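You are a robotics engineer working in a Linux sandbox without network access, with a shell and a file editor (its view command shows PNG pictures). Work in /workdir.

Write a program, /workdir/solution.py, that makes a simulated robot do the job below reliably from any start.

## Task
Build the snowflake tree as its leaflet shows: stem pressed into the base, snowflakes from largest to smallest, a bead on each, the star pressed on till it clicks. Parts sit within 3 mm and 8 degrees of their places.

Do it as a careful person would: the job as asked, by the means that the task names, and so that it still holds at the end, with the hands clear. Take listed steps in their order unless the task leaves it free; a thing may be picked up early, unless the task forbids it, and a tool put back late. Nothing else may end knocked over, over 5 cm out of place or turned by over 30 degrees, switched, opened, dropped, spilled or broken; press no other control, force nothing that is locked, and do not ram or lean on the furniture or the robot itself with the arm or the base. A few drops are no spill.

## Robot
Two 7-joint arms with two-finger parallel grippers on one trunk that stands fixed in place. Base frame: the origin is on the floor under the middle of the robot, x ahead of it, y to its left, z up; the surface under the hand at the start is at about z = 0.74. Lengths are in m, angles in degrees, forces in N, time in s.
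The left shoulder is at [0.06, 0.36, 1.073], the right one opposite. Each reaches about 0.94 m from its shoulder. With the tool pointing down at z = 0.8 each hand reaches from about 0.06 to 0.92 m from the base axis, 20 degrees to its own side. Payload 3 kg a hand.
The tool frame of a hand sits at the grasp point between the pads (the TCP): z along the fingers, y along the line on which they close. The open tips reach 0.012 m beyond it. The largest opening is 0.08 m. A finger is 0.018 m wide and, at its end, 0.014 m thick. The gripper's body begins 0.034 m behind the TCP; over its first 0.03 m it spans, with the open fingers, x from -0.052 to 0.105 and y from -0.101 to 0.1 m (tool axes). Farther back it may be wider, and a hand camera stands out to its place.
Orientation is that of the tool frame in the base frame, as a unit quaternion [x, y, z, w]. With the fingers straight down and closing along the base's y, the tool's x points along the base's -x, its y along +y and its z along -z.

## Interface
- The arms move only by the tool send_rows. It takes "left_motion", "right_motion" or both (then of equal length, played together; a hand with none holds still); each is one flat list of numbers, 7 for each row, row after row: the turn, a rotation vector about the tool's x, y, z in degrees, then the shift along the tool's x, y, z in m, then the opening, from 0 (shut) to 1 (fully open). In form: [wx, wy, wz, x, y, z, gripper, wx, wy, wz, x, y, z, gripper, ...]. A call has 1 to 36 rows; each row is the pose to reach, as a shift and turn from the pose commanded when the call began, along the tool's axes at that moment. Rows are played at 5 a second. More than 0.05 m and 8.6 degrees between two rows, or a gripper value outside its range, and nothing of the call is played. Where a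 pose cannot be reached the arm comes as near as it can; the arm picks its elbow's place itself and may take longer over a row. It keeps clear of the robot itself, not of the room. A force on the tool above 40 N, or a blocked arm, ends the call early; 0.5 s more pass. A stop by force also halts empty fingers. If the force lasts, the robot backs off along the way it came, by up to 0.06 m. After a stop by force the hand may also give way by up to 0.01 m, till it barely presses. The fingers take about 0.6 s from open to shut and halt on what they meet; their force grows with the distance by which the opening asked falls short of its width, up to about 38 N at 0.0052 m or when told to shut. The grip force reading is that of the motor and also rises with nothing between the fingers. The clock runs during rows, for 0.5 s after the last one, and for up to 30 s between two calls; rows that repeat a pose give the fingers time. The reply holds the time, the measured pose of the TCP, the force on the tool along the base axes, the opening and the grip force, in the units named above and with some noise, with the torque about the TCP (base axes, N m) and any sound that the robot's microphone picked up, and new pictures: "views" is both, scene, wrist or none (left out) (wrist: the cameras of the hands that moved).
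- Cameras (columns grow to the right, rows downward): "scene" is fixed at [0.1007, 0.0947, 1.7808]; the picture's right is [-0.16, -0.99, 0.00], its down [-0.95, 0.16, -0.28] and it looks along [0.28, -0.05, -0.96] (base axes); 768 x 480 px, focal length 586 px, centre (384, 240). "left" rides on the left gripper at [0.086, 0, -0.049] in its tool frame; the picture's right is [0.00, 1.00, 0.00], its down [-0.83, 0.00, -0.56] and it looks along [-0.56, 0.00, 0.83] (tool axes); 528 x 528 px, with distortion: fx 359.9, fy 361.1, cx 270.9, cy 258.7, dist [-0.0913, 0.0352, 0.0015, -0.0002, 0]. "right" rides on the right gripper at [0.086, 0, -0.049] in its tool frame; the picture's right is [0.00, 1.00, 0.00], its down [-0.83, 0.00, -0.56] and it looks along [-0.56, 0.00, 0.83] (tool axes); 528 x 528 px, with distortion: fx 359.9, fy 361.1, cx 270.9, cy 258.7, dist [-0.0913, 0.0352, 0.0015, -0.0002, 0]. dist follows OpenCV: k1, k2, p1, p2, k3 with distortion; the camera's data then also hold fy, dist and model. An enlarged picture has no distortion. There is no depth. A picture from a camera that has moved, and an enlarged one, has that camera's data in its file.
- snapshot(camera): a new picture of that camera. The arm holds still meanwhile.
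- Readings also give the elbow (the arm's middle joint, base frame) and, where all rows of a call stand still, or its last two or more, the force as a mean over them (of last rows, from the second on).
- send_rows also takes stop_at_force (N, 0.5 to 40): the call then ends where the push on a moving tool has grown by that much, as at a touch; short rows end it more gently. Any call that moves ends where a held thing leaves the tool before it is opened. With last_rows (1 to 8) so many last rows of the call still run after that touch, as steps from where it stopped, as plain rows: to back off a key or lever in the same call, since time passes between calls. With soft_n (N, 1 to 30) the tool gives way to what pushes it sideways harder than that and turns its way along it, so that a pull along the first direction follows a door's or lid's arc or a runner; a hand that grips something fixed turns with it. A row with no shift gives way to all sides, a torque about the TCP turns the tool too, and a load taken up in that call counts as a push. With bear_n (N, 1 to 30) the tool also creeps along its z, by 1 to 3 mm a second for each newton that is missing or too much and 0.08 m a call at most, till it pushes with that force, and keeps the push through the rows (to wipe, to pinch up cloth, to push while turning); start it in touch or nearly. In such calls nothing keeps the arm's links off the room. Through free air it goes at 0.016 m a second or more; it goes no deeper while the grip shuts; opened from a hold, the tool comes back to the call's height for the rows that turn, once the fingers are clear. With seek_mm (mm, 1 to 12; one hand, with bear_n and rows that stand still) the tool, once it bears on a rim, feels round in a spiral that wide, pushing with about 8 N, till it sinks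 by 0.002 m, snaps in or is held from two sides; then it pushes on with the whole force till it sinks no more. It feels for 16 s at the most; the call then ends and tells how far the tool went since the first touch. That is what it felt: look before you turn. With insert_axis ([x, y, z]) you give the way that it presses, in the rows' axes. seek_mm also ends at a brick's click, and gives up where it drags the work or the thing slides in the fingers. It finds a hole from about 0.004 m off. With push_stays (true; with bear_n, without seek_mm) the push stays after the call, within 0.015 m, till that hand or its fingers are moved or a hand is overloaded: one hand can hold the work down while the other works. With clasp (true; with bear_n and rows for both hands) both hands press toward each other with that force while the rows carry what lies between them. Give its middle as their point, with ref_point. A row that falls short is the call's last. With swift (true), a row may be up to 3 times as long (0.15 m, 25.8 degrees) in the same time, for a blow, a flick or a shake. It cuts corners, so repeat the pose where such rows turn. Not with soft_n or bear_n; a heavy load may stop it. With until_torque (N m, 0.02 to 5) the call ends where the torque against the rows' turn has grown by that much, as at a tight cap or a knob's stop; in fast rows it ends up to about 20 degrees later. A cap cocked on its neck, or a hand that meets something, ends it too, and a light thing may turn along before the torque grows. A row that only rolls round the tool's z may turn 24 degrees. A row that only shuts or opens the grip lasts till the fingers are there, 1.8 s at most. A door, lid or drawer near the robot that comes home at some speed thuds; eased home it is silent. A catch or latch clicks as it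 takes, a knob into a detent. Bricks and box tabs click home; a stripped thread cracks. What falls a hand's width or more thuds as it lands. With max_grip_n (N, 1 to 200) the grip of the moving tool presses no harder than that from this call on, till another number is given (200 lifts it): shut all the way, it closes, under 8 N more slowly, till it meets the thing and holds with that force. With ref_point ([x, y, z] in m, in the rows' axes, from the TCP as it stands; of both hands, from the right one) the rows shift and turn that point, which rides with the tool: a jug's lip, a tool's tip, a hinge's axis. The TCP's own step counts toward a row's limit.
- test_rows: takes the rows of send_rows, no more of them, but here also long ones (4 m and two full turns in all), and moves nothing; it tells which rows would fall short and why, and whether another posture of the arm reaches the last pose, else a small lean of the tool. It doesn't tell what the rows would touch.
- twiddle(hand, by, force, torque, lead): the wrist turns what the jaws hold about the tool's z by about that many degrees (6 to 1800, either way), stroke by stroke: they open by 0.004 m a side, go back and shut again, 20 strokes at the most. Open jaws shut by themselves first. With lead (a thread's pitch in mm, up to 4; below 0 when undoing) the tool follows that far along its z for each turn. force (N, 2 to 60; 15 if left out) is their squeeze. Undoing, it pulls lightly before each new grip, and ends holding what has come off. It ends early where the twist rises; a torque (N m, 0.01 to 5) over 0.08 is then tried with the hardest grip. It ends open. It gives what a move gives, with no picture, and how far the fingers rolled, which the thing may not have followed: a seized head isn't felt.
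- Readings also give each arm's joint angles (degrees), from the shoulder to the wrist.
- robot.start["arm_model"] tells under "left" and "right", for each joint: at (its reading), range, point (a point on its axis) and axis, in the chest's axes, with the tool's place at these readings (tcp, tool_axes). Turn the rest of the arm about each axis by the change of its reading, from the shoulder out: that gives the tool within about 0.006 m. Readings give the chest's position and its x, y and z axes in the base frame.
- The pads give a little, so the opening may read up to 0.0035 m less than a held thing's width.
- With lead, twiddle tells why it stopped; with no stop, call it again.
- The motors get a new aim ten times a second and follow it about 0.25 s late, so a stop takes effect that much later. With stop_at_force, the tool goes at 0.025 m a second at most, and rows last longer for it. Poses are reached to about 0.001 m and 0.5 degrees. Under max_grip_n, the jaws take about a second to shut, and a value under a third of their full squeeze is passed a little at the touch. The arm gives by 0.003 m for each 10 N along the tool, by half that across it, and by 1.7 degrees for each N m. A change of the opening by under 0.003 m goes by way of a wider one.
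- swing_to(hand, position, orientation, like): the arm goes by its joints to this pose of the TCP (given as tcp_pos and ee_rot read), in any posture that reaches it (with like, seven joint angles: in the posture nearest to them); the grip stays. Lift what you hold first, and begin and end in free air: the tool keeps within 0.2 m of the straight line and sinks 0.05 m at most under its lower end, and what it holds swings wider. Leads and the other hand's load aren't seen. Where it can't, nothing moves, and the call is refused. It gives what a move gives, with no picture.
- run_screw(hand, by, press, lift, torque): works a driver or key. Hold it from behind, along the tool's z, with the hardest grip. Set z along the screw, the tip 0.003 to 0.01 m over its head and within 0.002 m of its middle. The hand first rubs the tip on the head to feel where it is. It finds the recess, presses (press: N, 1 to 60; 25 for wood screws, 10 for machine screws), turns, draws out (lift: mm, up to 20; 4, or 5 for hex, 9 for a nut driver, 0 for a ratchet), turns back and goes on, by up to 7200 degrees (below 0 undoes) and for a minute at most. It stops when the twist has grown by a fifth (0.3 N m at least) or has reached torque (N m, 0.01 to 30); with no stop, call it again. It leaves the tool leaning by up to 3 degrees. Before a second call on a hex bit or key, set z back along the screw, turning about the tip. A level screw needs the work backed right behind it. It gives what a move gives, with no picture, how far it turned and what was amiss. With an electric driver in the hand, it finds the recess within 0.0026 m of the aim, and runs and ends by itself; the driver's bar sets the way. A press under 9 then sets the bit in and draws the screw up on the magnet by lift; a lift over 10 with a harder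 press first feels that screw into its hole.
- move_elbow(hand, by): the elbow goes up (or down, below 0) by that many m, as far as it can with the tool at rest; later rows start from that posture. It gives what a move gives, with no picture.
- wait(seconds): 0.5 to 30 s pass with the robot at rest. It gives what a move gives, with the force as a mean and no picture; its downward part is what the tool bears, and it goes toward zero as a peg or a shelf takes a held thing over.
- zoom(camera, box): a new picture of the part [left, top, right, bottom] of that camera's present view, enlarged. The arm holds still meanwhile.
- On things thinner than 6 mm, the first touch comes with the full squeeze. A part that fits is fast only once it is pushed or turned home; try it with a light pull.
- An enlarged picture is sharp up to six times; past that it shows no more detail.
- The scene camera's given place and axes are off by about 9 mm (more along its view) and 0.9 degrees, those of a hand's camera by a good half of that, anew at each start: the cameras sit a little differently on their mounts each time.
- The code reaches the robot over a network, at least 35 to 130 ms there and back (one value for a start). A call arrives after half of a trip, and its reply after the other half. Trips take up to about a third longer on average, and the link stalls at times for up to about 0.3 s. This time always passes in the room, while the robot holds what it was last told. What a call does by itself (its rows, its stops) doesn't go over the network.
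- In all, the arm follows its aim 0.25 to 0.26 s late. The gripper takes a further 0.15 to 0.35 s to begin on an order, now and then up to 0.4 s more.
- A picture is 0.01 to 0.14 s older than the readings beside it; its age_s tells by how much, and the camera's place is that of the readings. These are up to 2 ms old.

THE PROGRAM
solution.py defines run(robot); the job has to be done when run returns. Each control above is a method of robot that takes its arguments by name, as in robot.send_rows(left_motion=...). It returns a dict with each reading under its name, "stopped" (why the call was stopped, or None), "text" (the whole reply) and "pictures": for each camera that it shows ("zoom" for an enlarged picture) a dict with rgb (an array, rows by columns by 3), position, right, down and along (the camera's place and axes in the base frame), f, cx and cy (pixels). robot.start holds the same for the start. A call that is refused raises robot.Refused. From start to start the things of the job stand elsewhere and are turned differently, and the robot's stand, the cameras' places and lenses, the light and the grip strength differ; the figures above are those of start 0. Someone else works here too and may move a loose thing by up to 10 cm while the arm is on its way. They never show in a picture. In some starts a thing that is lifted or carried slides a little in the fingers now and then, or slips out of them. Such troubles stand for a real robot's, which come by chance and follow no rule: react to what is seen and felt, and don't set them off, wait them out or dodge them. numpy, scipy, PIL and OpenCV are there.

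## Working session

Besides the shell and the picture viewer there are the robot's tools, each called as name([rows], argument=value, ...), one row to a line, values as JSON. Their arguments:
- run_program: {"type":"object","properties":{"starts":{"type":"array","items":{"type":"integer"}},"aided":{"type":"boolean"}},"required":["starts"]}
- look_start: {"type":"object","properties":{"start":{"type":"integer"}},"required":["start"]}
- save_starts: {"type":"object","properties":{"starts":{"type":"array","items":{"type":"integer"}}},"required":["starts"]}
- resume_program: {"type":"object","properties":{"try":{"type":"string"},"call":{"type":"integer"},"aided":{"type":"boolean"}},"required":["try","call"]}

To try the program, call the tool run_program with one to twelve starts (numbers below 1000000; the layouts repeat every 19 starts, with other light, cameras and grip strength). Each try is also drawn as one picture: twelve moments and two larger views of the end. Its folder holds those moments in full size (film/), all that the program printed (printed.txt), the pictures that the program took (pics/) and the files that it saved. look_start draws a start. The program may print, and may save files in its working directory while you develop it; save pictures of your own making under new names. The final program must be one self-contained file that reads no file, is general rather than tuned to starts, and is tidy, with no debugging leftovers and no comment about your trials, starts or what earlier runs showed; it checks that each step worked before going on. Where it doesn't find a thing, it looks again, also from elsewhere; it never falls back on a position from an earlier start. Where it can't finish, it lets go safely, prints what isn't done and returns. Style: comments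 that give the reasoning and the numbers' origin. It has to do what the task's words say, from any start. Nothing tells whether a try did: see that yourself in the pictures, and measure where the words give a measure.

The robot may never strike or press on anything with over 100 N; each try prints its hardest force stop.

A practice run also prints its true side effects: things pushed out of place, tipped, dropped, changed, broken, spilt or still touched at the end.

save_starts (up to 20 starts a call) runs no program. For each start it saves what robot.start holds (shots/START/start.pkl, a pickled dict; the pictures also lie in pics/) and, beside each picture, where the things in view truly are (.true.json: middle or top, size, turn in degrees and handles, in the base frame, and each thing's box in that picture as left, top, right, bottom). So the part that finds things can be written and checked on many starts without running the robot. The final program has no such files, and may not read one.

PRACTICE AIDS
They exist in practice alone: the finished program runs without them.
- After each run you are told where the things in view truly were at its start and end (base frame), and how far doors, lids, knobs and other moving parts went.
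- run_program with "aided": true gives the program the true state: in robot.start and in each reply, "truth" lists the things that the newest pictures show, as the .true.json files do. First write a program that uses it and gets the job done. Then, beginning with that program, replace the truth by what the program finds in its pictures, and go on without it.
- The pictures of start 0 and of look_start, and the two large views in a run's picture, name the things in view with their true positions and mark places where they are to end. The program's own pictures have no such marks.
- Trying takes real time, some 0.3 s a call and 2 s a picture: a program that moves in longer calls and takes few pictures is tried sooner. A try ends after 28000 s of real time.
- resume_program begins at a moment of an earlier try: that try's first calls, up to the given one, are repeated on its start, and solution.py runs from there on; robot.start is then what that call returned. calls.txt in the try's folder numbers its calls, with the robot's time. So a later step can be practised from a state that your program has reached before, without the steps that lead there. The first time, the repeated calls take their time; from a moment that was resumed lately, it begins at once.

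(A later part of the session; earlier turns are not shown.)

View /tmp/m.png

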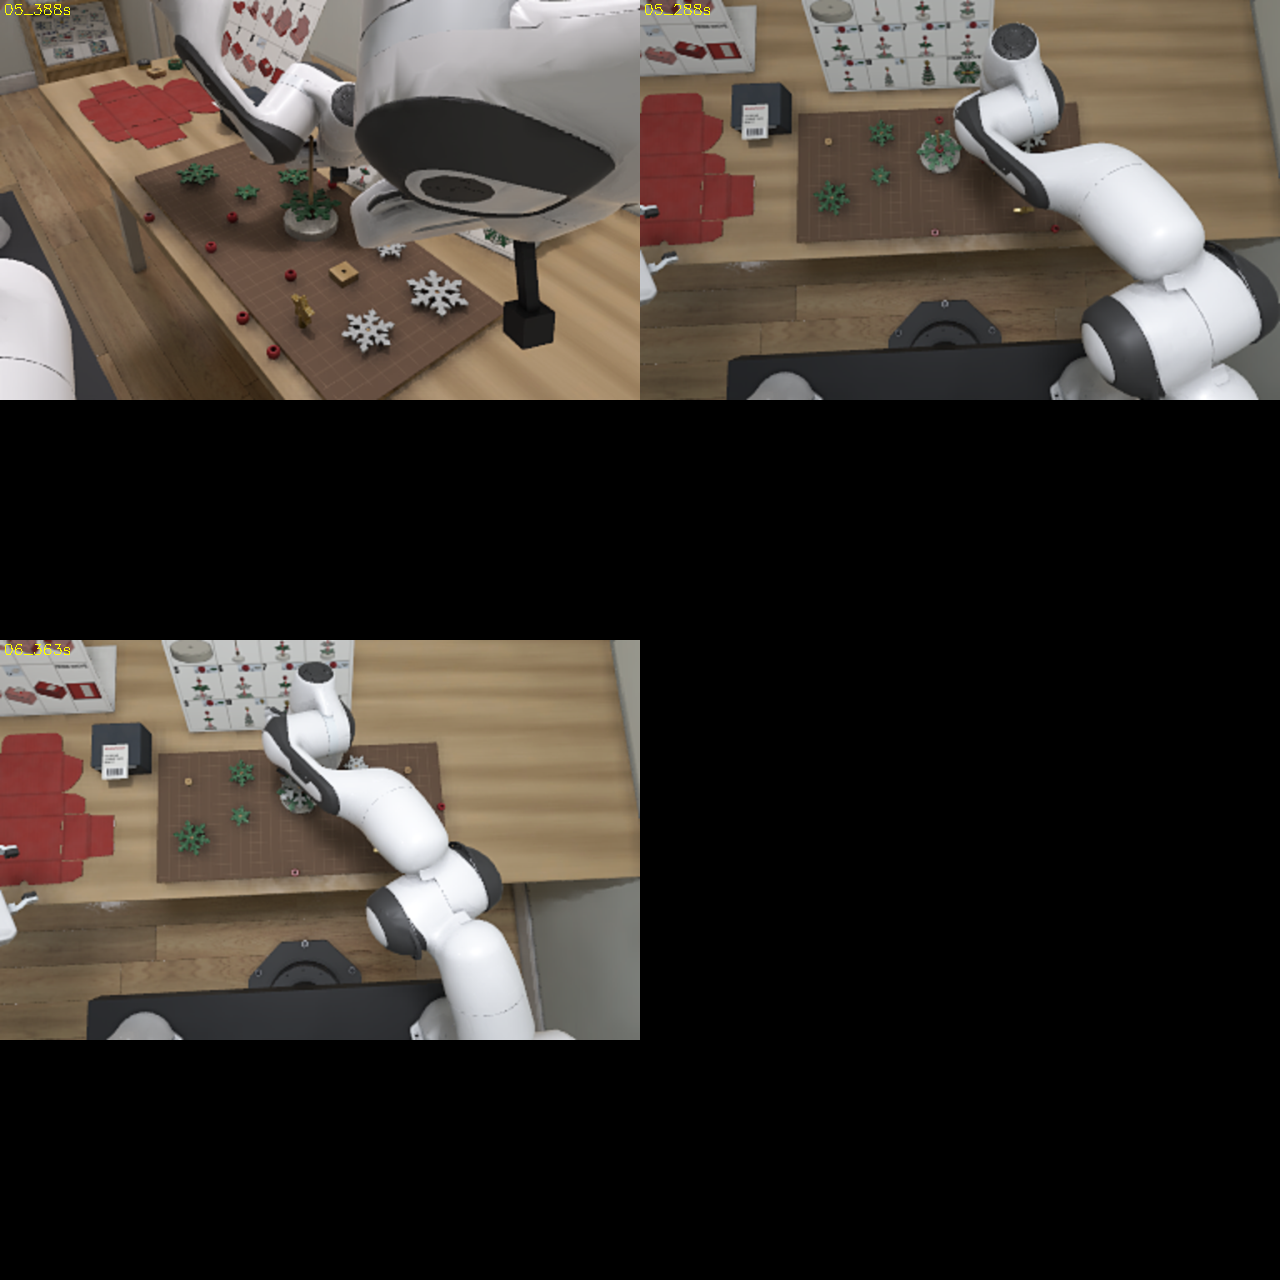

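```bash
cd /workdir; wc -l dev/head.py dev/p*.py dev/debug.py; cat dev/head.py; cat dev/p5_arm.py
```

```text
    30 dev/head.py
   194 dev/p1_pictures.py
    87 dev/p2_calib.py
   230 dev/p3_shapes.py
   258 dev/p4_world.py
   268 dev/p5_arm.py
   126 dev/p6_plan.py
   252 dev/p7_scout.py
   451 dev/p8_job.py
    96 dev/debug.py
  1992 total
"""Build the snowflake tree as its leaflet shows.

The hand cameras are calibrated on the mat's grid and every part is located by fitting its shape to the
pictures. Grips and paths are chosen against a height map of the table. Each part is looked at again just
before it is gripped, in the hand above the tree, and once it is seated; what fails a check is found
again and done over.

Lengths are in m, angles in degrees and forces in N unless a comment says otherwise.
"""
import collections
import contextlib
import functools
import itertools
import re

import cv2
import numpy as np
from scipy import ndimage
from scipy.spatial.transform import Rotation

# The workplace, as measured in calibrated pictures.
TABLE_GUESS = 0.74  # from the robot's description; the calibration finds the true height
MAT_SIZE = np.array([0.33, 0.72])
MAT_THICKNESS = 0.012
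MAT_COLOUR = np.array([0.215, 0.165])  # ln(R/G) and ln(G/B) under white light
GRID_PITCH = 0.0254
LEAFLET_WIDTH, LEAFLET_HEIGHT = 0.42, 0.265  # an A3 sheet that leans back by 30 degrees; nothing here is taller
CLUTTER_HEIGHT = 0.09  # other things beside the mat, of which the label printer is the tallest


# ------------------------------------------------------------------ the arms
# The hand's measures are in mm in the tool frame, from the robot's description and from side views.

PAD_MIDDLE = 0.003  # beyond the TCP
FULL_OPENING = 0.08
TOUCH = 3  # N; the force readings scatter by 1 N
UPPER_ARM, FOREARM, WRIST_OFFSET, WRIST_HEIGHT = 0.327, 0.393, 0.088, 0.207  # from start["arm_model"]
HAND_BOXES = [
    box((-21, 21), (-103, 103), (-75, -34)),  # palm
    box((-32, 32), (-105, 105), (-108, -75)),  # back of the hand
    box((-53, -21), (-18, 18), (-86, -44)),  # box on the side away from the camera
    apply(pose(turn_about("y", -34), [0.086, 0, -0.049]), box((-12, 12), (-13, 13), (-26, -2))),  # camera
    apply(pose(turn_about("y", -21), [0.026, 0, -0.089]), box((0, 62), (-5, 5), (-10, 0))),  # its rod
]


class Mishap(Exception):
    """A step did not work; it can be done over after a new look."""


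class GiveUp(Exception):
    """The job cannot go on."""


class Load:
    """What is in the fingers: its shape, its placing in the tool frame, its width, and where the hand took it."""

    def __init__(self, shape, placing, gap, taken_at):
        self.shape, self.placing, self.gap, self.taken_at = shape, placing, gap, taken_at

    @property
    def held_point(self):
        """The point of the part's axis that is nearest to the middle of the pads, in the tool frame."""
        return apply(self.placing, apply(np.linalg.inv(self.placing), UP * PAD_MIDDLE) * UP)


def finger_pieces(gap):
    """Pad, slanting link and root of both fingers, as convex pieces with eight corners."""
    link = np.array([(x, y, z) for x in (-10, 10) for pair in (((16, -24), (7, -5)), ((26, -24), (14, -5)))
                     for y, z in pair]) / 1000
    one = [box((-9, 9), (0, 14), (-5.5, 12)), link, box((-10.5, 10.5), (11, 26), (-34, -22))]
    return [(piece + [0, gap / 2, 0]) * [1, side, 1] for piece in one for side in (1, -1)]


def skin(corners, spacing):
    """Points on the faces of a piece with eight corners."""
    cube = corners.reshape(2, 2, 2, 3)
    counts = [int(np.linalg.norm(np.diff(cube, axis=axis), axis=-1).max() / spacing) + 2 for axis in range(3)]
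    shares = np.array(list(itertools.product(*(np.linspace(0, 1, count) for count in counts))))
    shares = shares[np.any((shares == 0) | (shares == 1), axis=1)]
    return np.einsum("ni,nj,nk,ijkc->nc", *(np.column_stack([1 - share, share]) for share in shares.T), cube)


def tube(low, high, radius):
    """Points on a tube along z, close enough together that the stem cannot pass between them."""
    return np.vstack([ring(radius, height, int(radius * 750)) for height in np.arange(low, high, 0.008)])


@functools.lru_cache(maxsize=None)
def finger_skin(gap_mm):
    return np.vstack([skin(piece, 0.003) for piece in finger_pieces(gap_mm / 1000)])


def heading_of(hand):
    """Where the hand's camera would point if the hand were stood upright."""
    return bearing(turn_between(hand[:3, 2], -UP) @ hand[:3, 0])


class Arm:
    """One arm: its readings, its camera, a rough model of its posture, and its moves."""

    def __init__(self, robot, side, readings):
        self.robot, self.side, self.readings = robot, side, readings
        self.sign = 1 if side == "left" else -1
        self.lens = Lens()
        self.opening = self.gap
        self.load = None
        self.clicked = False
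        self.mount = np.linalg.inv(self.hand) @ View(robot.start["pictures"][side], self.lens).given
        model = robot.start["arm_model"][side]
        chest = pose(np.array(readings["chest axes"]).T, readings["chest position"])
        self.shoulder = apply(chest, model["point"][1])
        # The hand's turn against the wrist's offset with the last joint in the middle of its range.
        offset = np.subtract(model["point"][6], model["point"][5]) @ np.array(model["tool_axes"]).T
        sense = np.sign(np.dot(model["axis"][6], model["tool_axes"][2]))
        self.middle_roll = -bearing(offset) + sense * (np.mean(model["range"][6]) - model["at"][6])
        # The wrist has a handle that points along that offset in the same middle position.
        handle = apply(pose(turn_about("z", -self.middle_roll)), box((30, 92), (-24, 24), (-150, -108)))
        self.body = np.vstack([skin(piece, 0.006) for piece in HAND_BOXES + [handle]]
                              + [tube(-0.25, -0.108, 0.046)])
        self.forearm = tube(-0.05, 0.25, 0.12) * [0.5, 1, 1]  # twice as wide as it is high

    @property
    def hand(self):
        return pose(Rotation.from_quat(self.readings[self.side + "_ee_rot"]).as_matrix(),
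                    self.readings[self.side + "_tcp_pos"])

    @property
    def gap(self):
        return self.readings[self.side + "_finger_gap"]

    def posture(self, hand):
        """The arm with its elbow up: wrist frame (z up the forearm), stretch, roll from mid range and wrist bend."""
        tool = hand[:3, 2]
        above = hand[:3, 3] - WRIST_HEIGHT * tool
        offset = unit((above - self.shoulder) * [1, 1, 0])
        level = cross(UP, offset)
        for _ in range(3):
            wrist = above - WRIST_OFFSET * offset
            stretch = np.linalg.norm(wrist - self.shoulder)
            cosine = (stretch ** 2 + FOREARM ** 2 - UPPER_ARM ** 2) / (2 * stretch * FOREARM)
            # The forearm's axis dips 12 degrees under the line from elbow to wrist.
            slope = np.arcsin((wrist - self.shoulder)[2] / stretch) - np.arccos(np.clip(cosine, -1, 1)) - np.radians(12)
            forearm = unit((wrist - self.shoulder) * [1, 1, 0]) * np.cos(slope) + UP * np.sin(slope)
            # The wrist's hinge lies across forearm and tool; where these are nearly in line it stays level.
            hinge = cross(forearm, tool)
            hinge = unit(hinge * np.sign(unit(hinge) @ level + 0.3) + 0.1 * level)
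            offset = unit(cross(tool, hinge))
        roll = wrapped(-bearing(offset @ hand[:3, :3]) - self.middle_roll)
        bend = np.degrees(np.arctan2(forearm @ offset, forearm @ tool))
        frame = pose(np.column_stack([cross(forearm, hinge), hinge, -forearm]), wrist)
        return frame, stretch, roll, bend

    def strain(self, hand):
        """0 for an easy pose, some units near a limit of the arm, infinite beyond it.

        The arm is straight at 0.72, rolls 164 degrees each way and bends back by 33 at the wrist.
        """
        _, stretch, roll, bend = self.posture(hand)
        if not (0.2 < stretch < 0.713 and abs(roll) < 152 and bend > -22):
            return np.inf
        return 4 * (ramp(stretch, 0.66, 0.713) + ramp(abs(roll), 110, 152) + ramp(bend, 20, -22))

    def rise_needed(self, hand, heights, gap, load=()):
        """How far the hand has to go up (or may go down) for it, the forearm and these tool points to clear the map."""
        points = np.vstack([apply(hand, np.vstack([self.body, finger_skin(round(gap * 1000)), *load])),
                            apply(self.posture(hand)[0], self.forearm)])
        return float(np.max(heights[cell_of(points)] - points[:, 2]))

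    def glide(self, start, end, step, angle=6):
        """Poses after `start` up to `end`, so far apart at most, turning the way that the last joint allows."""
        headings = np.array([heading_of(start), heading_of(end)])
        sweep = bearing(end[:3, 3] - self.shoulder) - bearing(start[:3, 3] - self.shoulder)
        expected = sweep - (self.posture(end)[2] - self.posture(start)[2])
        swing = expected + wrapped(headings[1] - headings[0] - expected)
        first, last = (turn_about("z", -heading) @ hand[:3, :3] for heading, hand in zip(headings, (start, end)))
        tilt = Rotation.from_matrix(last @ first.T).as_rotvec()
        shift = end[:3, 3] - start[:3, 3]
        count = int(max(np.linalg.norm(shift) / step, (abs(swing) + np.degrees(np.linalg.norm(tilt))) / angle)) + 1
        return [pose(turn_about("z", headings[0] + swing * share) @ turn_by(tilt * share) @ first,
                     start[:3, 3] + shift * share) for share in np.arange(1, count + 1) / count]

    def rows(self, poses):
        """Rows from the measured pose. The robot adds them to its commanded pose, which works off the arm's sag."""
        steps = np.linalg.inv(self.hand) @ np.array(poses)
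        turns = Rotation.from_matrix(steps[:, :3, :3]).as_rotvec(degrees=True)
        for before, turn in zip(turns, turns[1:]):
            if np.linalg.norm(turn - before) > 180:  # past half a turn the vector has to grow on, not flip round
                turn -= 360 * unit(turn)
        rows = np.column_stack([turns, steps[:, :3, 3], np.full(len(steps), min(self.opening / FULL_OPENING, 1.0))])
        return {self.side + "_motion": rows.ravel().tolist()}

    def reaches(self, *poses):
        """The robot's own verdict on going through these poses."""
        path = [self.hand]
        for end in poses:
            path += self.glide(path[-1], end, 1.0, 60)
        return "fall short" not in self.robot.test_rows(**self.rows(path[1:]))["text"]

    def send(self, poses, **options):
        """Play the poses. Returns why the arm stopped short, or None; raises Mishap if the load is lost."""
        for first in range(0, len(poses), 20):  # 20 rows stay under half a turn from where their call began
            shift, turn = difference(self.hand, poses[first])
            if shift > 0.049 or turn > 8.5:
                return "it fell behind"
            reply = self.robot.send_rows(**self.rows(poses[first:first + 20]), **options)
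            self.readings.update(reply)
            self.clicked |= bool(re.search(r"heard:.*(snap|click)", reply["text"]))
            if self.load and (reply["stopped"] or self.gap < self.load.gap - 0.002):
                self.readings.update(self.robot.wait(seconds=1))  # empty fingers take a second to shut
                self.load.gap = self.gap
                if self.gap < 0.002:
                    self.load = None
                    raise Mishap("it slipped out of the fingers")
            if reply["stopped"]:
                return reply["stopped"]
        return None

    def line(self, end, step=0.02, **options):
        """A straight move in rows of this length. The last row is repeated for the arm to come to rest."""
        return self.send(self.glide(self.hand, end, step) + [end], **options)

    def feel_to(self, end, step):
        """A straight move that ends at a touch; one that is not felt again at a second go was only noise."""
        return self.line(end, step, stop_at_force=TOUCH) and self.line(end, step, stop_at_force=TOUCH)

    def settle(self, end, near=0.001):
        """Go there and work off what the joints' friction leaves, which is up to 2 mm."""
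        for _ in range(3):
            if np.any(np.array(difference(self.hand, end)) > (near, 0.7)):
                self.line(end)

    def raise_elbow(self):
        """The elbow creeps sideways from move to move, and the posture model holds only while it is up."""
        sideways = unit(cross(UP, self.posture(self.hand)[0][:3, 3] - self.shoulder))
        if abs(sideways @ (self.readings[self.side + "_elbow"] - self.shoulder)) > 0.05:
            self.readings.update(self.robot.move_elbow(hand=self.side, by=0.3))

    @property
    def wound_up(self):
        """Under an upright upper arm the first and third joints wind up against each other."""
        return abs(self.readings[self.side + "_joint angles"][0]) > 70

    def unwind(self):
        """Swing back to the posture of the start. That takes much free air round the hand."""
        with contextlib.suppress(self.robot.Refused):
            self.readings.update(self.robot.swing_to(
                hand=self.side, position=self.readings[self.side + "_tcp_pos"],
                orientation=self.readings[self.side + "_ee_rot"], like=self.robot.start[self.side + "_joint angles"]))

    def travel(self, end, heights):
        """Go to a pose as low as 25 mm of room under and around arm and load allow, and straight down at the end."""
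        self.raise_elbow()
        path = [self.hand] + self.glide(self.hand, end, 0.015, 3.5)
        room = widened(heights, 0.025)
        load = [apply(self.load.placing, self.load.shape.corners)] if self.load else []
        levels = np.array([hand[2, 3] + max(0.0, self.rise_needed(hand, room, self.gap, load) + 0.025) for hand in path])
        # One hill without dips, begun a step early and ended a step late.
        levels = np.minimum(np.maximum.accumulate(levels), np.maximum.accumulate(levels[::-1])[::-1])
        over = [shifted(hand, UP * (level - hand[2, 3])) for hand, level in zip(path, ndimage.maximum_filter1d(levels, 3))]
        across = [hand for before, after in zip(over, over[1:]) for hand in self.glide(before, after, 0.02)]
        # The arm cuts corners unless their pose is repeated.
        stopped = self.send(self.glide(path[0], over[0], 0.03) + [over[0]] + across[1::2] + [over[-1]] * 2
                            + self.glide(over[-1], end, 0.025) + [end])
        if stopped or difference(self.hand, end)[0] > 0.012:
            raise Mishap(f"the {self.side} hand did not get to where it was sent ({stopped})")

    def set_fingers(self, opening, force=None):
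        self.opening, self.load = opening, None
        self.send([self.hand] * 2, **({"max_grip_n": force} if force else {}))

    def look(self, points=None):
        """A picture of the whole view, or enlarged as far as still shows these points."""
        picture = self.robot.start["pictures"][self.side]
        size = len(picture["rgb"])
        half = size / 2
        if points is not None:
            local = apply(np.linalg.inv(self.hand @ self.mount @ self.lens.seat), points)
            pixels = local[:, :2] / np.maximum(local[:, 2:], 0.005) * picture["f"] + [picture["cx"], picture["cy"]]
            low, high = np.clip([pixels.min(axis=0), pixels.max(axis=0)], 0, size)
            half = max((high - low).max() / 2 + 20, size / 8)
        if half < 0.4 * size:
            middle = np.clip((low + high) / 2, half, size - half)
            reply = self.robot.zoom(camera=self.side, box=np.round([*(middle - half), *(middle + half)]).tolist())
        else:
            reply = self.robot.snapshot(camera=self.side)
        self.readings.update(reply)
        view = View(reply["pictures"]["zoom" if half < 0.4 * size else self.side], self.lens)
        self.hide_in(view)
        return view

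    def hide_in(self, view, pieces=()):
        """Mark the fingers, and these pieces of the hand, as hiding what lies behind them in the view."""
        mask = np.zeros_like(view.hidden)
        cover(mask, finger_pieces(self.gap) + list(pieces), self.hand, view)
        view.hidden |= cv2.dilate(mask, disc(round(self.lens.doubt * view.pixels_per_metre(self.hand[:3, 3])) + 2))
```

```bash
cd /workdir; cat dev/p6_plan.py dev/p7_scout.py
```

```text
# ------------------------------------------------------------------ choosing grips

SLACK = 0.010  # the fingers open this much wider than the part
TIP_ROOM = 0.003  # kept between the hand and what is under it: the errors of the map and of the arm
QUIET_FALL = 0.075  # a part may slide this far down the stem without a thud

Plan = collections.namedtuple("Plan", "cost part arm hand width end fall")


def flake_grips(shape, place):
    """The pads meet the outer corners of two neighbouring diamonds and stay outside the branches.

    These end at 0.42 of the radius. With the hub on the camera's side, it is clear of the palm and in plain
    view. The other way round serves for a flake that is low on the stem, or lies in a tight spot.
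    """
    ways = (180, 0, 0), (180, 15, 3), (180, 30, 10), (0, 0, 15), (0, -15, 18), (0, -30, 20)  # heading, lean and cost
    for notch, (way, lean, cost) in itertools.product(range(30, 360, 60), ways):
        pads = place @ pose(hand_turn(notch + way, lean), towards(notch) * (0.5 * shape.radius + 0.009) + UP * 0.003)
        yield pads, pads[:3, 3], 1.08 * shape.radius, cost


def grips(shape, place):
    """Ways to hold the part: the pose of the pads' middle, the point held, its width, and a cost for awkwardness."""
    if shape.kind == "flake":
        yield from flake_grips(shape, place)
        return
    # Where along its axis it is held, how wide it is there, and a cost. A standing stem's tip stays 16 mm short
    # of the palm, but a full tree leaves only its last 13 mm free; a lying stem is clear of the mat nearer its
    # collar. A lying star is taken by its side points.
    axis = place[:3, 2]
    lying = abs(axis[2]) < 0.5
    holds = {"bead": [(0.0, 0.021, 0)],
             "stem": [(0.09, 0.007, 0)] if lying else [(0.149, 0.007, 0), (0.163, 0.007, 15)],
             "star": [(0.008, 0.0495, 0) if lying else (0.0, 0.012, 0)]}[shape.kind]
    headings = [bearing(place[:3, 0] if shape is STAR and not lying else axis) + way for way in (0, 180)]
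    if shape is BEAD or (shape is STEM and axis[2] > 0.97):
        headings += range(0, 360, 15)
    # Off the pads' middle, the fingers fit beside the mat's edge or the leaflet's foot.
    leans, asides = (0, 8, -8, 17, -15, 30, -30, 40), (0, -3, 3, -5, 5)
    for (along, width, cost), heading, lean, aside in itertools.product(holds, headings, leans, asides):
        held = apply(place, UP * along)
        # The pads should close across the axis. A bead is round up to 45 degrees off that; beyond, it turns
        # till its flat ends meet the pads, which is good only for setting it aside.
        askew = abs(towards(heading + 90) @ axis)
        cost += 12 * askew + 20 * ramp(askew, 0.55, 0.7) + abs(lean) / 12 + aside ** 2 / 6
        yield pose(hand_turn(heading, lean), held + towards(heading) * aside / 1000), held, width, cost


class Room:
    """A height map with the margin that a hand needs at rest (2 mm), and with those that it would like to have."""

    def __init__(self, heights):
        self.tight = widened(heights, 0.002)
        self.easy = [widened(heights, margin) for margin in (0.004, 0.012)]


class Target:
    """Where a part is to go, the map of what it meets there, and how far from there it may be let go.

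    tips: by how much it may be tipped when it is let go, to keep the hand nearer to upright.
    """

    def __init__(self, seat, heights, most_fall, tips=(0,)):
        self.seat, self.room, self.most_fall, self.tips = seat, Room(heights), most_fall, tips

    def best_hand(self, arm, shape, placing, width, coming_from, cost_per_degree=0.017):
        """The cheapest hand pose that seats a part so held: (cost, pose, how far above it the hand has to stop)."""
        options = []
        for flip in (0, 180) if shape.flips else (0,):
            turn = placing[:3, :3] @ turn_about("x", flip)
            tips = {min(tip, angle_between(turn[:, 2], -UP)) for tip in self.tips}
            for tip, spin in itertools.product(tips, range(0, 360, shape.step or 15)):
                tipped = pose(turn_by(unit(cross(turn[:, 2], -UP)) * np.radians(tip)) @ turn, placing[:3, 3])
                hand = self.seat @ pose(turn_about("z", spin)) @ np.linalg.inv(tipped)
                if hand[2, 2] < 0.1:
                    strain = max(arm.strain(hand), arm.strain(shifted(hand, UP * (self.most_fall + 0.035))))
                    options.append((strain + angle_between(hand[:3, 2], -UP) / 12 + (tip / 15) ** 2
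                                    + cost_per_degree * difference(hand, coming_from)[1], hand))
        best = np.inf, None, None
        for cost, hand in sorted(options, key=lambda option: option[0]):
            if cost >= best[0]:
                break
            fall = max(0.0, arm.rise_needed(hand, self.room.tight, width + SLACK) + TIP_ROOM)
            # A falling flake may turn by some degrees.
            cost += (100 if shape.step else 20) * fall + 12 * ramp(fall, QUIET_FALL, QUIET_FALL + 0.015)
            if fall <= self.most_fall and cost < best[0]:
                best = cost, hand, fall
        return best


def plans(arms, part, heights, target, failed=()):
    """Ways to pick the part up and bring it to the target, cheapest first.

    The cost adds up the arm's strain, the hand's lean, its nearness to other things, how much of the part these
    hide from the camera, the part's fall, and how many of the failed plans had much the same grip.
    """
    room = Room(heights)
    found, least = [], {}
    for (pads, held, width, cost), arm in itertools.product(sorted(grips(part.shape, part.place), key=lambda grip: grip[3]), arms):
        bound = found[0].cost if len(found) >= 4 else np.inf
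        if cost > bound:
            break
        hand = pads @ pose(place=-UP * PAD_MIDDLE)
        cost += arm.strain(hand) + 15 * max(0.0, -arm.sign * hand[1, 3])  # each hand is best on its own side
        cost += 5 * sum(plan.arm is arm and np.all(np.less(difference(plan.hand, hand), (0.015, 25))) for plan in failed)
        if hand[2, 2] > -0.7 or cost >= bound:
            continue
        rise = max(0.0, arm.rise_needed(hand, room.tight, width + SLACK) + TIP_ROOM)
        hand = shifted(hand, UP * rise)
        across, _, along = (held - hand[:3, 3]) @ hand[:3, :3]
        if abs(across) > 0.006 or along > 0.0115:  # the part would be at the pads' very edge
            continue
        cost += 200 * rise + 8 * ramp(along, 0.0085, 0.0115)
        cost += sum(4 * ramp(arm.rise_needed(hand, easy, width + SLACK), 0, 0.01) for easy in room.easy)
        cost += 6 * (1 - in_sight(apply(part.place, part.shape.corners[::7]), (hand @ arm.mount)[:3, 3], room.tight).mean())
        placing = np.linalg.inv(hand) @ part.place
        key = arm, *np.round(placing[:3, 2:].ravel(), 3)  # grips that differ by a turn about the part's axis end alike
        if cost + least.get(key, 0.0) < bound:
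            more, end, fall = target.best_hand(arm, part.shape, placing, width, hand)
            least[key] = min(least.get(key, np.inf), more)
            if end is not None:
                found.append(Plan(cost + more, part, arm, hand, width, end, fall))
                found.sort(key=lambda plan: plan.cost)
    return found


# ------------------------------------------------------------------ looking

# Each hand's views for calibration and survey: aim from the mat's middle (y toward the hand's side), distance,
# heading and lean. Steep and slanting views from opposite sides tell the mat's height from the camera's
# seat; no heading is along the grid, whose thin lines drop out along rows of pixels.
SURVEY = [((0.0, 0.14), 0.40, 200, 25), ((0.0, 0.16), 0.44, 240, -5), ((0.03, 0.16), 0.44, 155, -5),
          ((0.0, 0.08), 0.44, 110, -5), ((0.0, 0.20), 0.38, 65, 34), ((0.02, 0.10), 0.37, 20, 34)]


def framing(shape, place):
    """Points that an enlarged picture has to hold to show the part with a margin."""
    return apply(place, shape.corners * 1.15)


class Scout:
    """Both arms and what they know of the table. One arm works at a time, and the other is parked."""

    def __init__(self, robot):
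        readings = dict(robot.start)
        self.arms = [Arm(robot, side, readings) for side in ("left", "right")]
        self.world = World()
        self.parked = set()
        self.unfound = []  # names and shapes of the parts whose place is not known

    def other(self, arm):
        return self.arms[arm is self.arms[0]]

    def viewpoint(self, arm, aim, distance, heading, lean):
        """The hand pose that has `aim` in the middle of the picture, moved toward easy reach if need be."""
        hand = pose(hand_turn(heading, lean))
        camera = hand @ arm.mount
        hand = shifted(hand, aim - distance * camera[:3, 2] - camera[:3, 3])
        easy = unit((arm.shoulder + [0.45, 0, 0] - hand[:3, 3]) * [1, 1, 0])
        return min((shifted(hand, easy * moved) for moved in np.arange(0, 0.25, 0.02)),
                   key=lambda moved: max(arm.strain(moved), 5))

    def view_from(self, arm, aim, distance, heading, lean):
        """A list of the one view taken from there, or an empty one if the hand cannot get there."""
        hand = self.viewpoint(arm, aim, distance, heading, lean)
        if self.world.mat is not None:
            hand = shifted(hand, UP * max(0.0, arm.rise_needed(hand, widened(self.world.heights(), 0.02), arm.gap) + 0.03))
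        if arm.strain(hand) > 5 or not self.reaches(arm, hand):
            return []
        self.go(arm, hand)
        return [arm.look()]

    def park(self, arm):
        """Out of the other hand's way, with the camera looking at the tree's top from the side."""
        if arm not in self.parked:
            aim = np.array([0.6, 0, 0.95]) if self.world.tree is None else self.world.tree[:3, 3] + UP * 0.15
            sight = aim - (arm.shoulder + [0.33, 0.15 * arm.sign, 0.02])
            lean = angle_between(unit(sight), -UP) - 34  # the camera looks 34 degrees off the fingers
            arm.travel(self.viewpoint(arm, aim, np.linalg.norm(sight), bearing(-sight), -lean), self.world.heights())
            if arm.wound_up and not arm.load:
                arm.unwind()
            self.parked.add(arm)

    def call_up(self, arm):
        """Park the other arm, and this one too if it has to be unwound."""
        self.park(self.other(arm))
        if arm.wound_up and not arm.load:
            self.park(arm)

    def reaches(self, arm, *poses):
        self.call_up(arm)
        return arm.reaches(*poses)

    def go(self, arm, hand):
        self.call_up(arm)
        self.parked.discard(arm)
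        arm.travel(hand, self.world.heights())

    def survey(self):
        """Find the mat, calibrate both cameras on it, map the ground and find the parts."""
        world, views = self.world, []
        height = TABLE_GUESS + MAT_THICKNESS
        for ahead, aside in ((0.58, 0.15), (0.45, 0.3), (0.72, 0.2), (0.6, 0.0)):
            for arm in self.arms:
                for view in self.view_from(arm, np.array([ahead, aside * arm.sign, height]), 0.52, 180, 15):
                    view.learn_cast()
                    views.append(view)
            mat = find_mat(views, height) if views else None
            if mat is not None:
                break
        else:
            raise GiveUp("the mat was not found")
        results = []
        for arm in reversed(self.arms):
            own = []
            for turn in (0, 12):  # a second round, turned a little, if the grid does not fit
                for (ahead, aside), distance, heading, lean in SURVEY:
                    own += self.view_from(arm, apply(mat, [ahead, aside * arm.sign, 0]), distance,
                                          (heading + turn) * arm.sign, lean)
                *result, share = calibrate(own[::-1] if turn else own, arm.lens)
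                if share > 0.7:
                    break
            else:
                raise GiveUp(f"the {arm.side} camera could not be calibrated")
            arm.lens.doubt = 0.0008
            results.append(result)
            views += own
        height, turn = np.mean(results, axis=0)
        mat = pose(turn_about("z", wrapped(turn, 90)), [*mat[:2, 3], height])
        for reach in (0.02, 0.005):  # it was first seen through uncalibrated cameras
            mat = world.mat = fit(alone(MAT), mat, views, [0.01, 0.01, 0.1, 20, 20, 0.01], reach=reach)[0]
        world.ground = map_ground(views, world.mat)
        self.unfound = ([("base", BASE), ("stem", STEM), ("star", STAR)] + [("bead", BEAD)] * 7
                        + [(f"flake {level + 1}", flake) for level, flake in enumerate(FLAKES)])
        self.find_in(views, world.on_mat(CELL_PLACES, 0.15))
        self.sweep()
        if self.unfound:
            raise GiveUp("these were not found: " + ", ".join(name for name, _ in self.unfound))
        for part in world.loose:
            world.note_fixture(part)

    def find_in(self, views, area, support=0.0):
        """Look for the unfound parts in these views, within an area of the map."""
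        world = self.world
        for name, shape in dict.fromkeys(self.unfound if views else ()):
            free = area & (world.ground < world.mat[2, 3] + 0.03)
            for part in world.loose:
                if part.shape.colour == shape.colour:
                    free &= ~within(part.place[:3, 3], 0.015)
            if world.tree is not None:
                free &= ~within(world.tree[:3, 3], 0.012)
            wanted = self.unfound.count((name, shape))
            for place in find_all(shape, views, world, free, wanted, support) if free.any() else ():
                self.unfound.remove((name, shape))
                if shape is BASE:
                    world.tree = pose(world.mat[:3, :3], [*place[:2, 3], world.mat[2, 3] - BASE.bottom])
                    world.built = alone(BASE)
                else:
                    world.loose.append(Part(name, shape, place))

    def look_round(self, spot, distance):
        """Views of a spot from up to four sides, by the nearer empty hand."""
        arm = min(self.arms, key=lambda arm: (arm.load is not None, apart(arm.shoulder, spot)))
        aim = np.array([spot[0], spot[1], self.world.mat[2, 3]])
        return [view for heading, lean in ((230, 10), (160, 10), (90, 15), (30, 34))
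                for view in self.view_from(arm, aim, distance, heading * arm.sign, lean)]

    def search(self, views, area):
        """Look for the unfound parts on the ground, and then on top of other things."""
        self.find_in(views, area)
        world = self.world
        tops = np.where(world.ground < world.mat[2, 3] + 0.03, world.heights() - world.mat[2, 3], 0)
        for support in np.arange(0.015, STEM.top, 0.015):
            that_high = widened((abs(tops - support) < 0.01).astype(np.uint8), 0.02) > 0
            self.find_in(views, area & that_high, support)

    def sweep(self):
        """Look for the unfound parts over the whole mat and the table round it."""
        for ahead, aside in ((0, 0.2), (0, -0.2), (0.15, 0), (-0.12, 0), (0, 0.45), (0, -0.45)):
            if self.unfound:
                spot = apply(self.world.mat, [ahead, aside, 0])
                self.search(self.look_round(spot, 0.40), within(spot, 0.32))

    def find_tree_again(self):
        """The base lies loose, so someone may have moved it, with all that is on it."""
        world = self.world
        top, seat = self.tree_top()[-1]
        area = within(world.tree[:3, 3], 0.13)
        known = world.fixtures.copy()
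        world.fixtures[within(world.tree[:3, 3], 0.16)] = world.tree[2, 3] + STEM.top  # it may be anywhere in there
        try:
            views = self.look_round(world.tree[:3, 3], 0.38)
        finally:
            world.fixtures = known
        support = 0.0 if top is BASE else seat[2, 3] - BASE.bottom - 0.008
        fits = [fit(self.tree_top(), pose(world.tree[:3, :3], [*seed[:2, 3], world.tree[2, 3]]), views,
                    [0.01, 0.01, 3, 5, 5, 0.3]) for seed in sightings(top, views, world, area, 4, support)]
        place, quality = max(fits, key=lambda entry: entry[1], default=(None, 0.0))
        if quality < FAINT_FIT:
            raise Mishap("the tree is not found again")
        world.tree, world.sway = pose(world.tree[:3, :3], [*place[:2, 3], world.tree[2, 3]]), np.zeros(3)

    def look_at(self, arm, part):
        """A list of one enlarged view of a loose part, or an empty one if other things hide two thirds of it."""
        eye = (arm.hand @ arm.mount)[:3, 3]
        in_view = in_sight(apply(part.place, part.shape.corners), eye, self.world.blinds(part)).mean() > 0.33
        return [arm.look(framing(part.shape, part.place))] if in_view else []

    def inspect(self, arm, part):
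        """Refine the part's place from where the hand is; returns how far it was off (m, degrees)."""
        world, shape, before = self.world, part.shape, part.place
        place, views, heights = before, self.look_at(arm, part), world.blinds(part)
        if views and shape is BEAD:  # the way its axis points is plain only from near by
            place, _ = fit(alone(shape), place, views, [8, 8, 8, 5, 5, 1.5], tilts(20, 45, 70, 90), None, 0.008, heights)
            place = world.grounded(shape, world.rested(shape, shape.upright(place)), views[0].eye)
        if views:  # one view tells little about height and tilt, so these stay nearly as they are
            place, quality = fit(alone(shape), place, views, [1, 1, 8, 5, 5, 0.3], reach=0.008, heights=heights)
            if quality < GOOD_FIT:
                raise Mishap("it is not where it was seen")
            part.place = world.rested(shape, shape.like(before, place))
        return difference(before, part.place)

    def is_still_there(self, arm, part):
        """A last look with the fingers round the part, where it is shaded and may be half hidden."""
        views = self.look_at(arm, part)
        place, quality = fit(alone(part.shape), part.place, views, [1, 1, 3, 2, 2, 0.3], heights=self.world.blinds(part))
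        return not views or (quality > FAINT_FIT and difference(place, part.place)[0] < 0.0035)

    def watch(self, arm, points):
        """The parked camera's view of what this arm is doing."""
        view = self.other(arm).look(points)
        arm.hide_in(view, HAND_BOXES)
        return view

    def inspect_load(self, arm, views):
        """Refine how the part lies in the fingers; returns how far it was off (m, degrees)."""
        load, shape = arm.load, arm.load.shape
        guess = arm.hand @ load.placing
        # It turns most easily about the line between the pads. The trial turns move its far end by 8 mm.
        pivot = pose(arm.hand[:3, :3], guess[:3, 3] if shape is BEAD else apply(arm.hand, UP * PAD_MIDDLE))
        lever = np.linalg.norm(apply(guess, shape.corners) - pivot[:3, 3], axis=1).max()
        step = min(11.0, np.degrees(0.008 / lever))
        turns = [np.multiply(axis, way * step) for axis in ((0, 1, 0), (0, 2, 0), (1, 0, 0), (0, 0, 1), (0, 3, 0))
                 for way in (1, -1)]
        place, quality = fit(STEM_OVER_BASE if shape is STEM else alone(shape), guess, views,
                             [4, 8, 4, 1.5 if shape is BEAD else 2.5, 1, 1.5], turns, pivot, 0.006 if shape is BEAD else 0.008)
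        if quality < GOOD_FIT:
            raise Mishap("it cannot be made out in the fingers")
        load.placing = np.linalg.inv(arm.hand) @ shape.like(guess, place)
        for view in views:
            mask = np.zeros_like(view.hidden)
            cover(mask, shape.pieces, place, view)
            view.hidden |= cv2.dilate(mask, disc(3))
        return difference(guess, arm.hand @ load.placing)

    def tree_top(self):
        """What shows of the tree from above: the stem above what is on it, and the base or the last flake."""
        built = self.world.built
        if len(built) == 1:
            return built
        stem = bare_stem(max([0.024] + [seat[2, 3] + shape.top for shape, seat in built[2:]]))
        return alone(stem) + [[entry for entry in built if entry[0].kind in ("base", "flake")][-1]]

    def inspect_tree(self, views):
        """Refine where the empty base stands, or later how the stem sways. False if the tree is not there."""
        world = self.world
        empty = len(world.built) == 1
        place, quality = fit(self.tree_top(), world.swayed_tree, views,
                             [0.01, 0.01, 0.01, 3, 3, 0.3] if empty else [0.5, 0.5, 0.1, 0.5, 0.5, 0.8])
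        if quality < (GOOD_FIT if empty else FAINT_FIT):
            return False
        if empty:
            world.tree[:2, 3] = place[:2, 3]
        else:
            world.sway = (apply(place, UP * STEM.top) - world.tree[:3, 3]) * [1, 1, 0]
        return True
```

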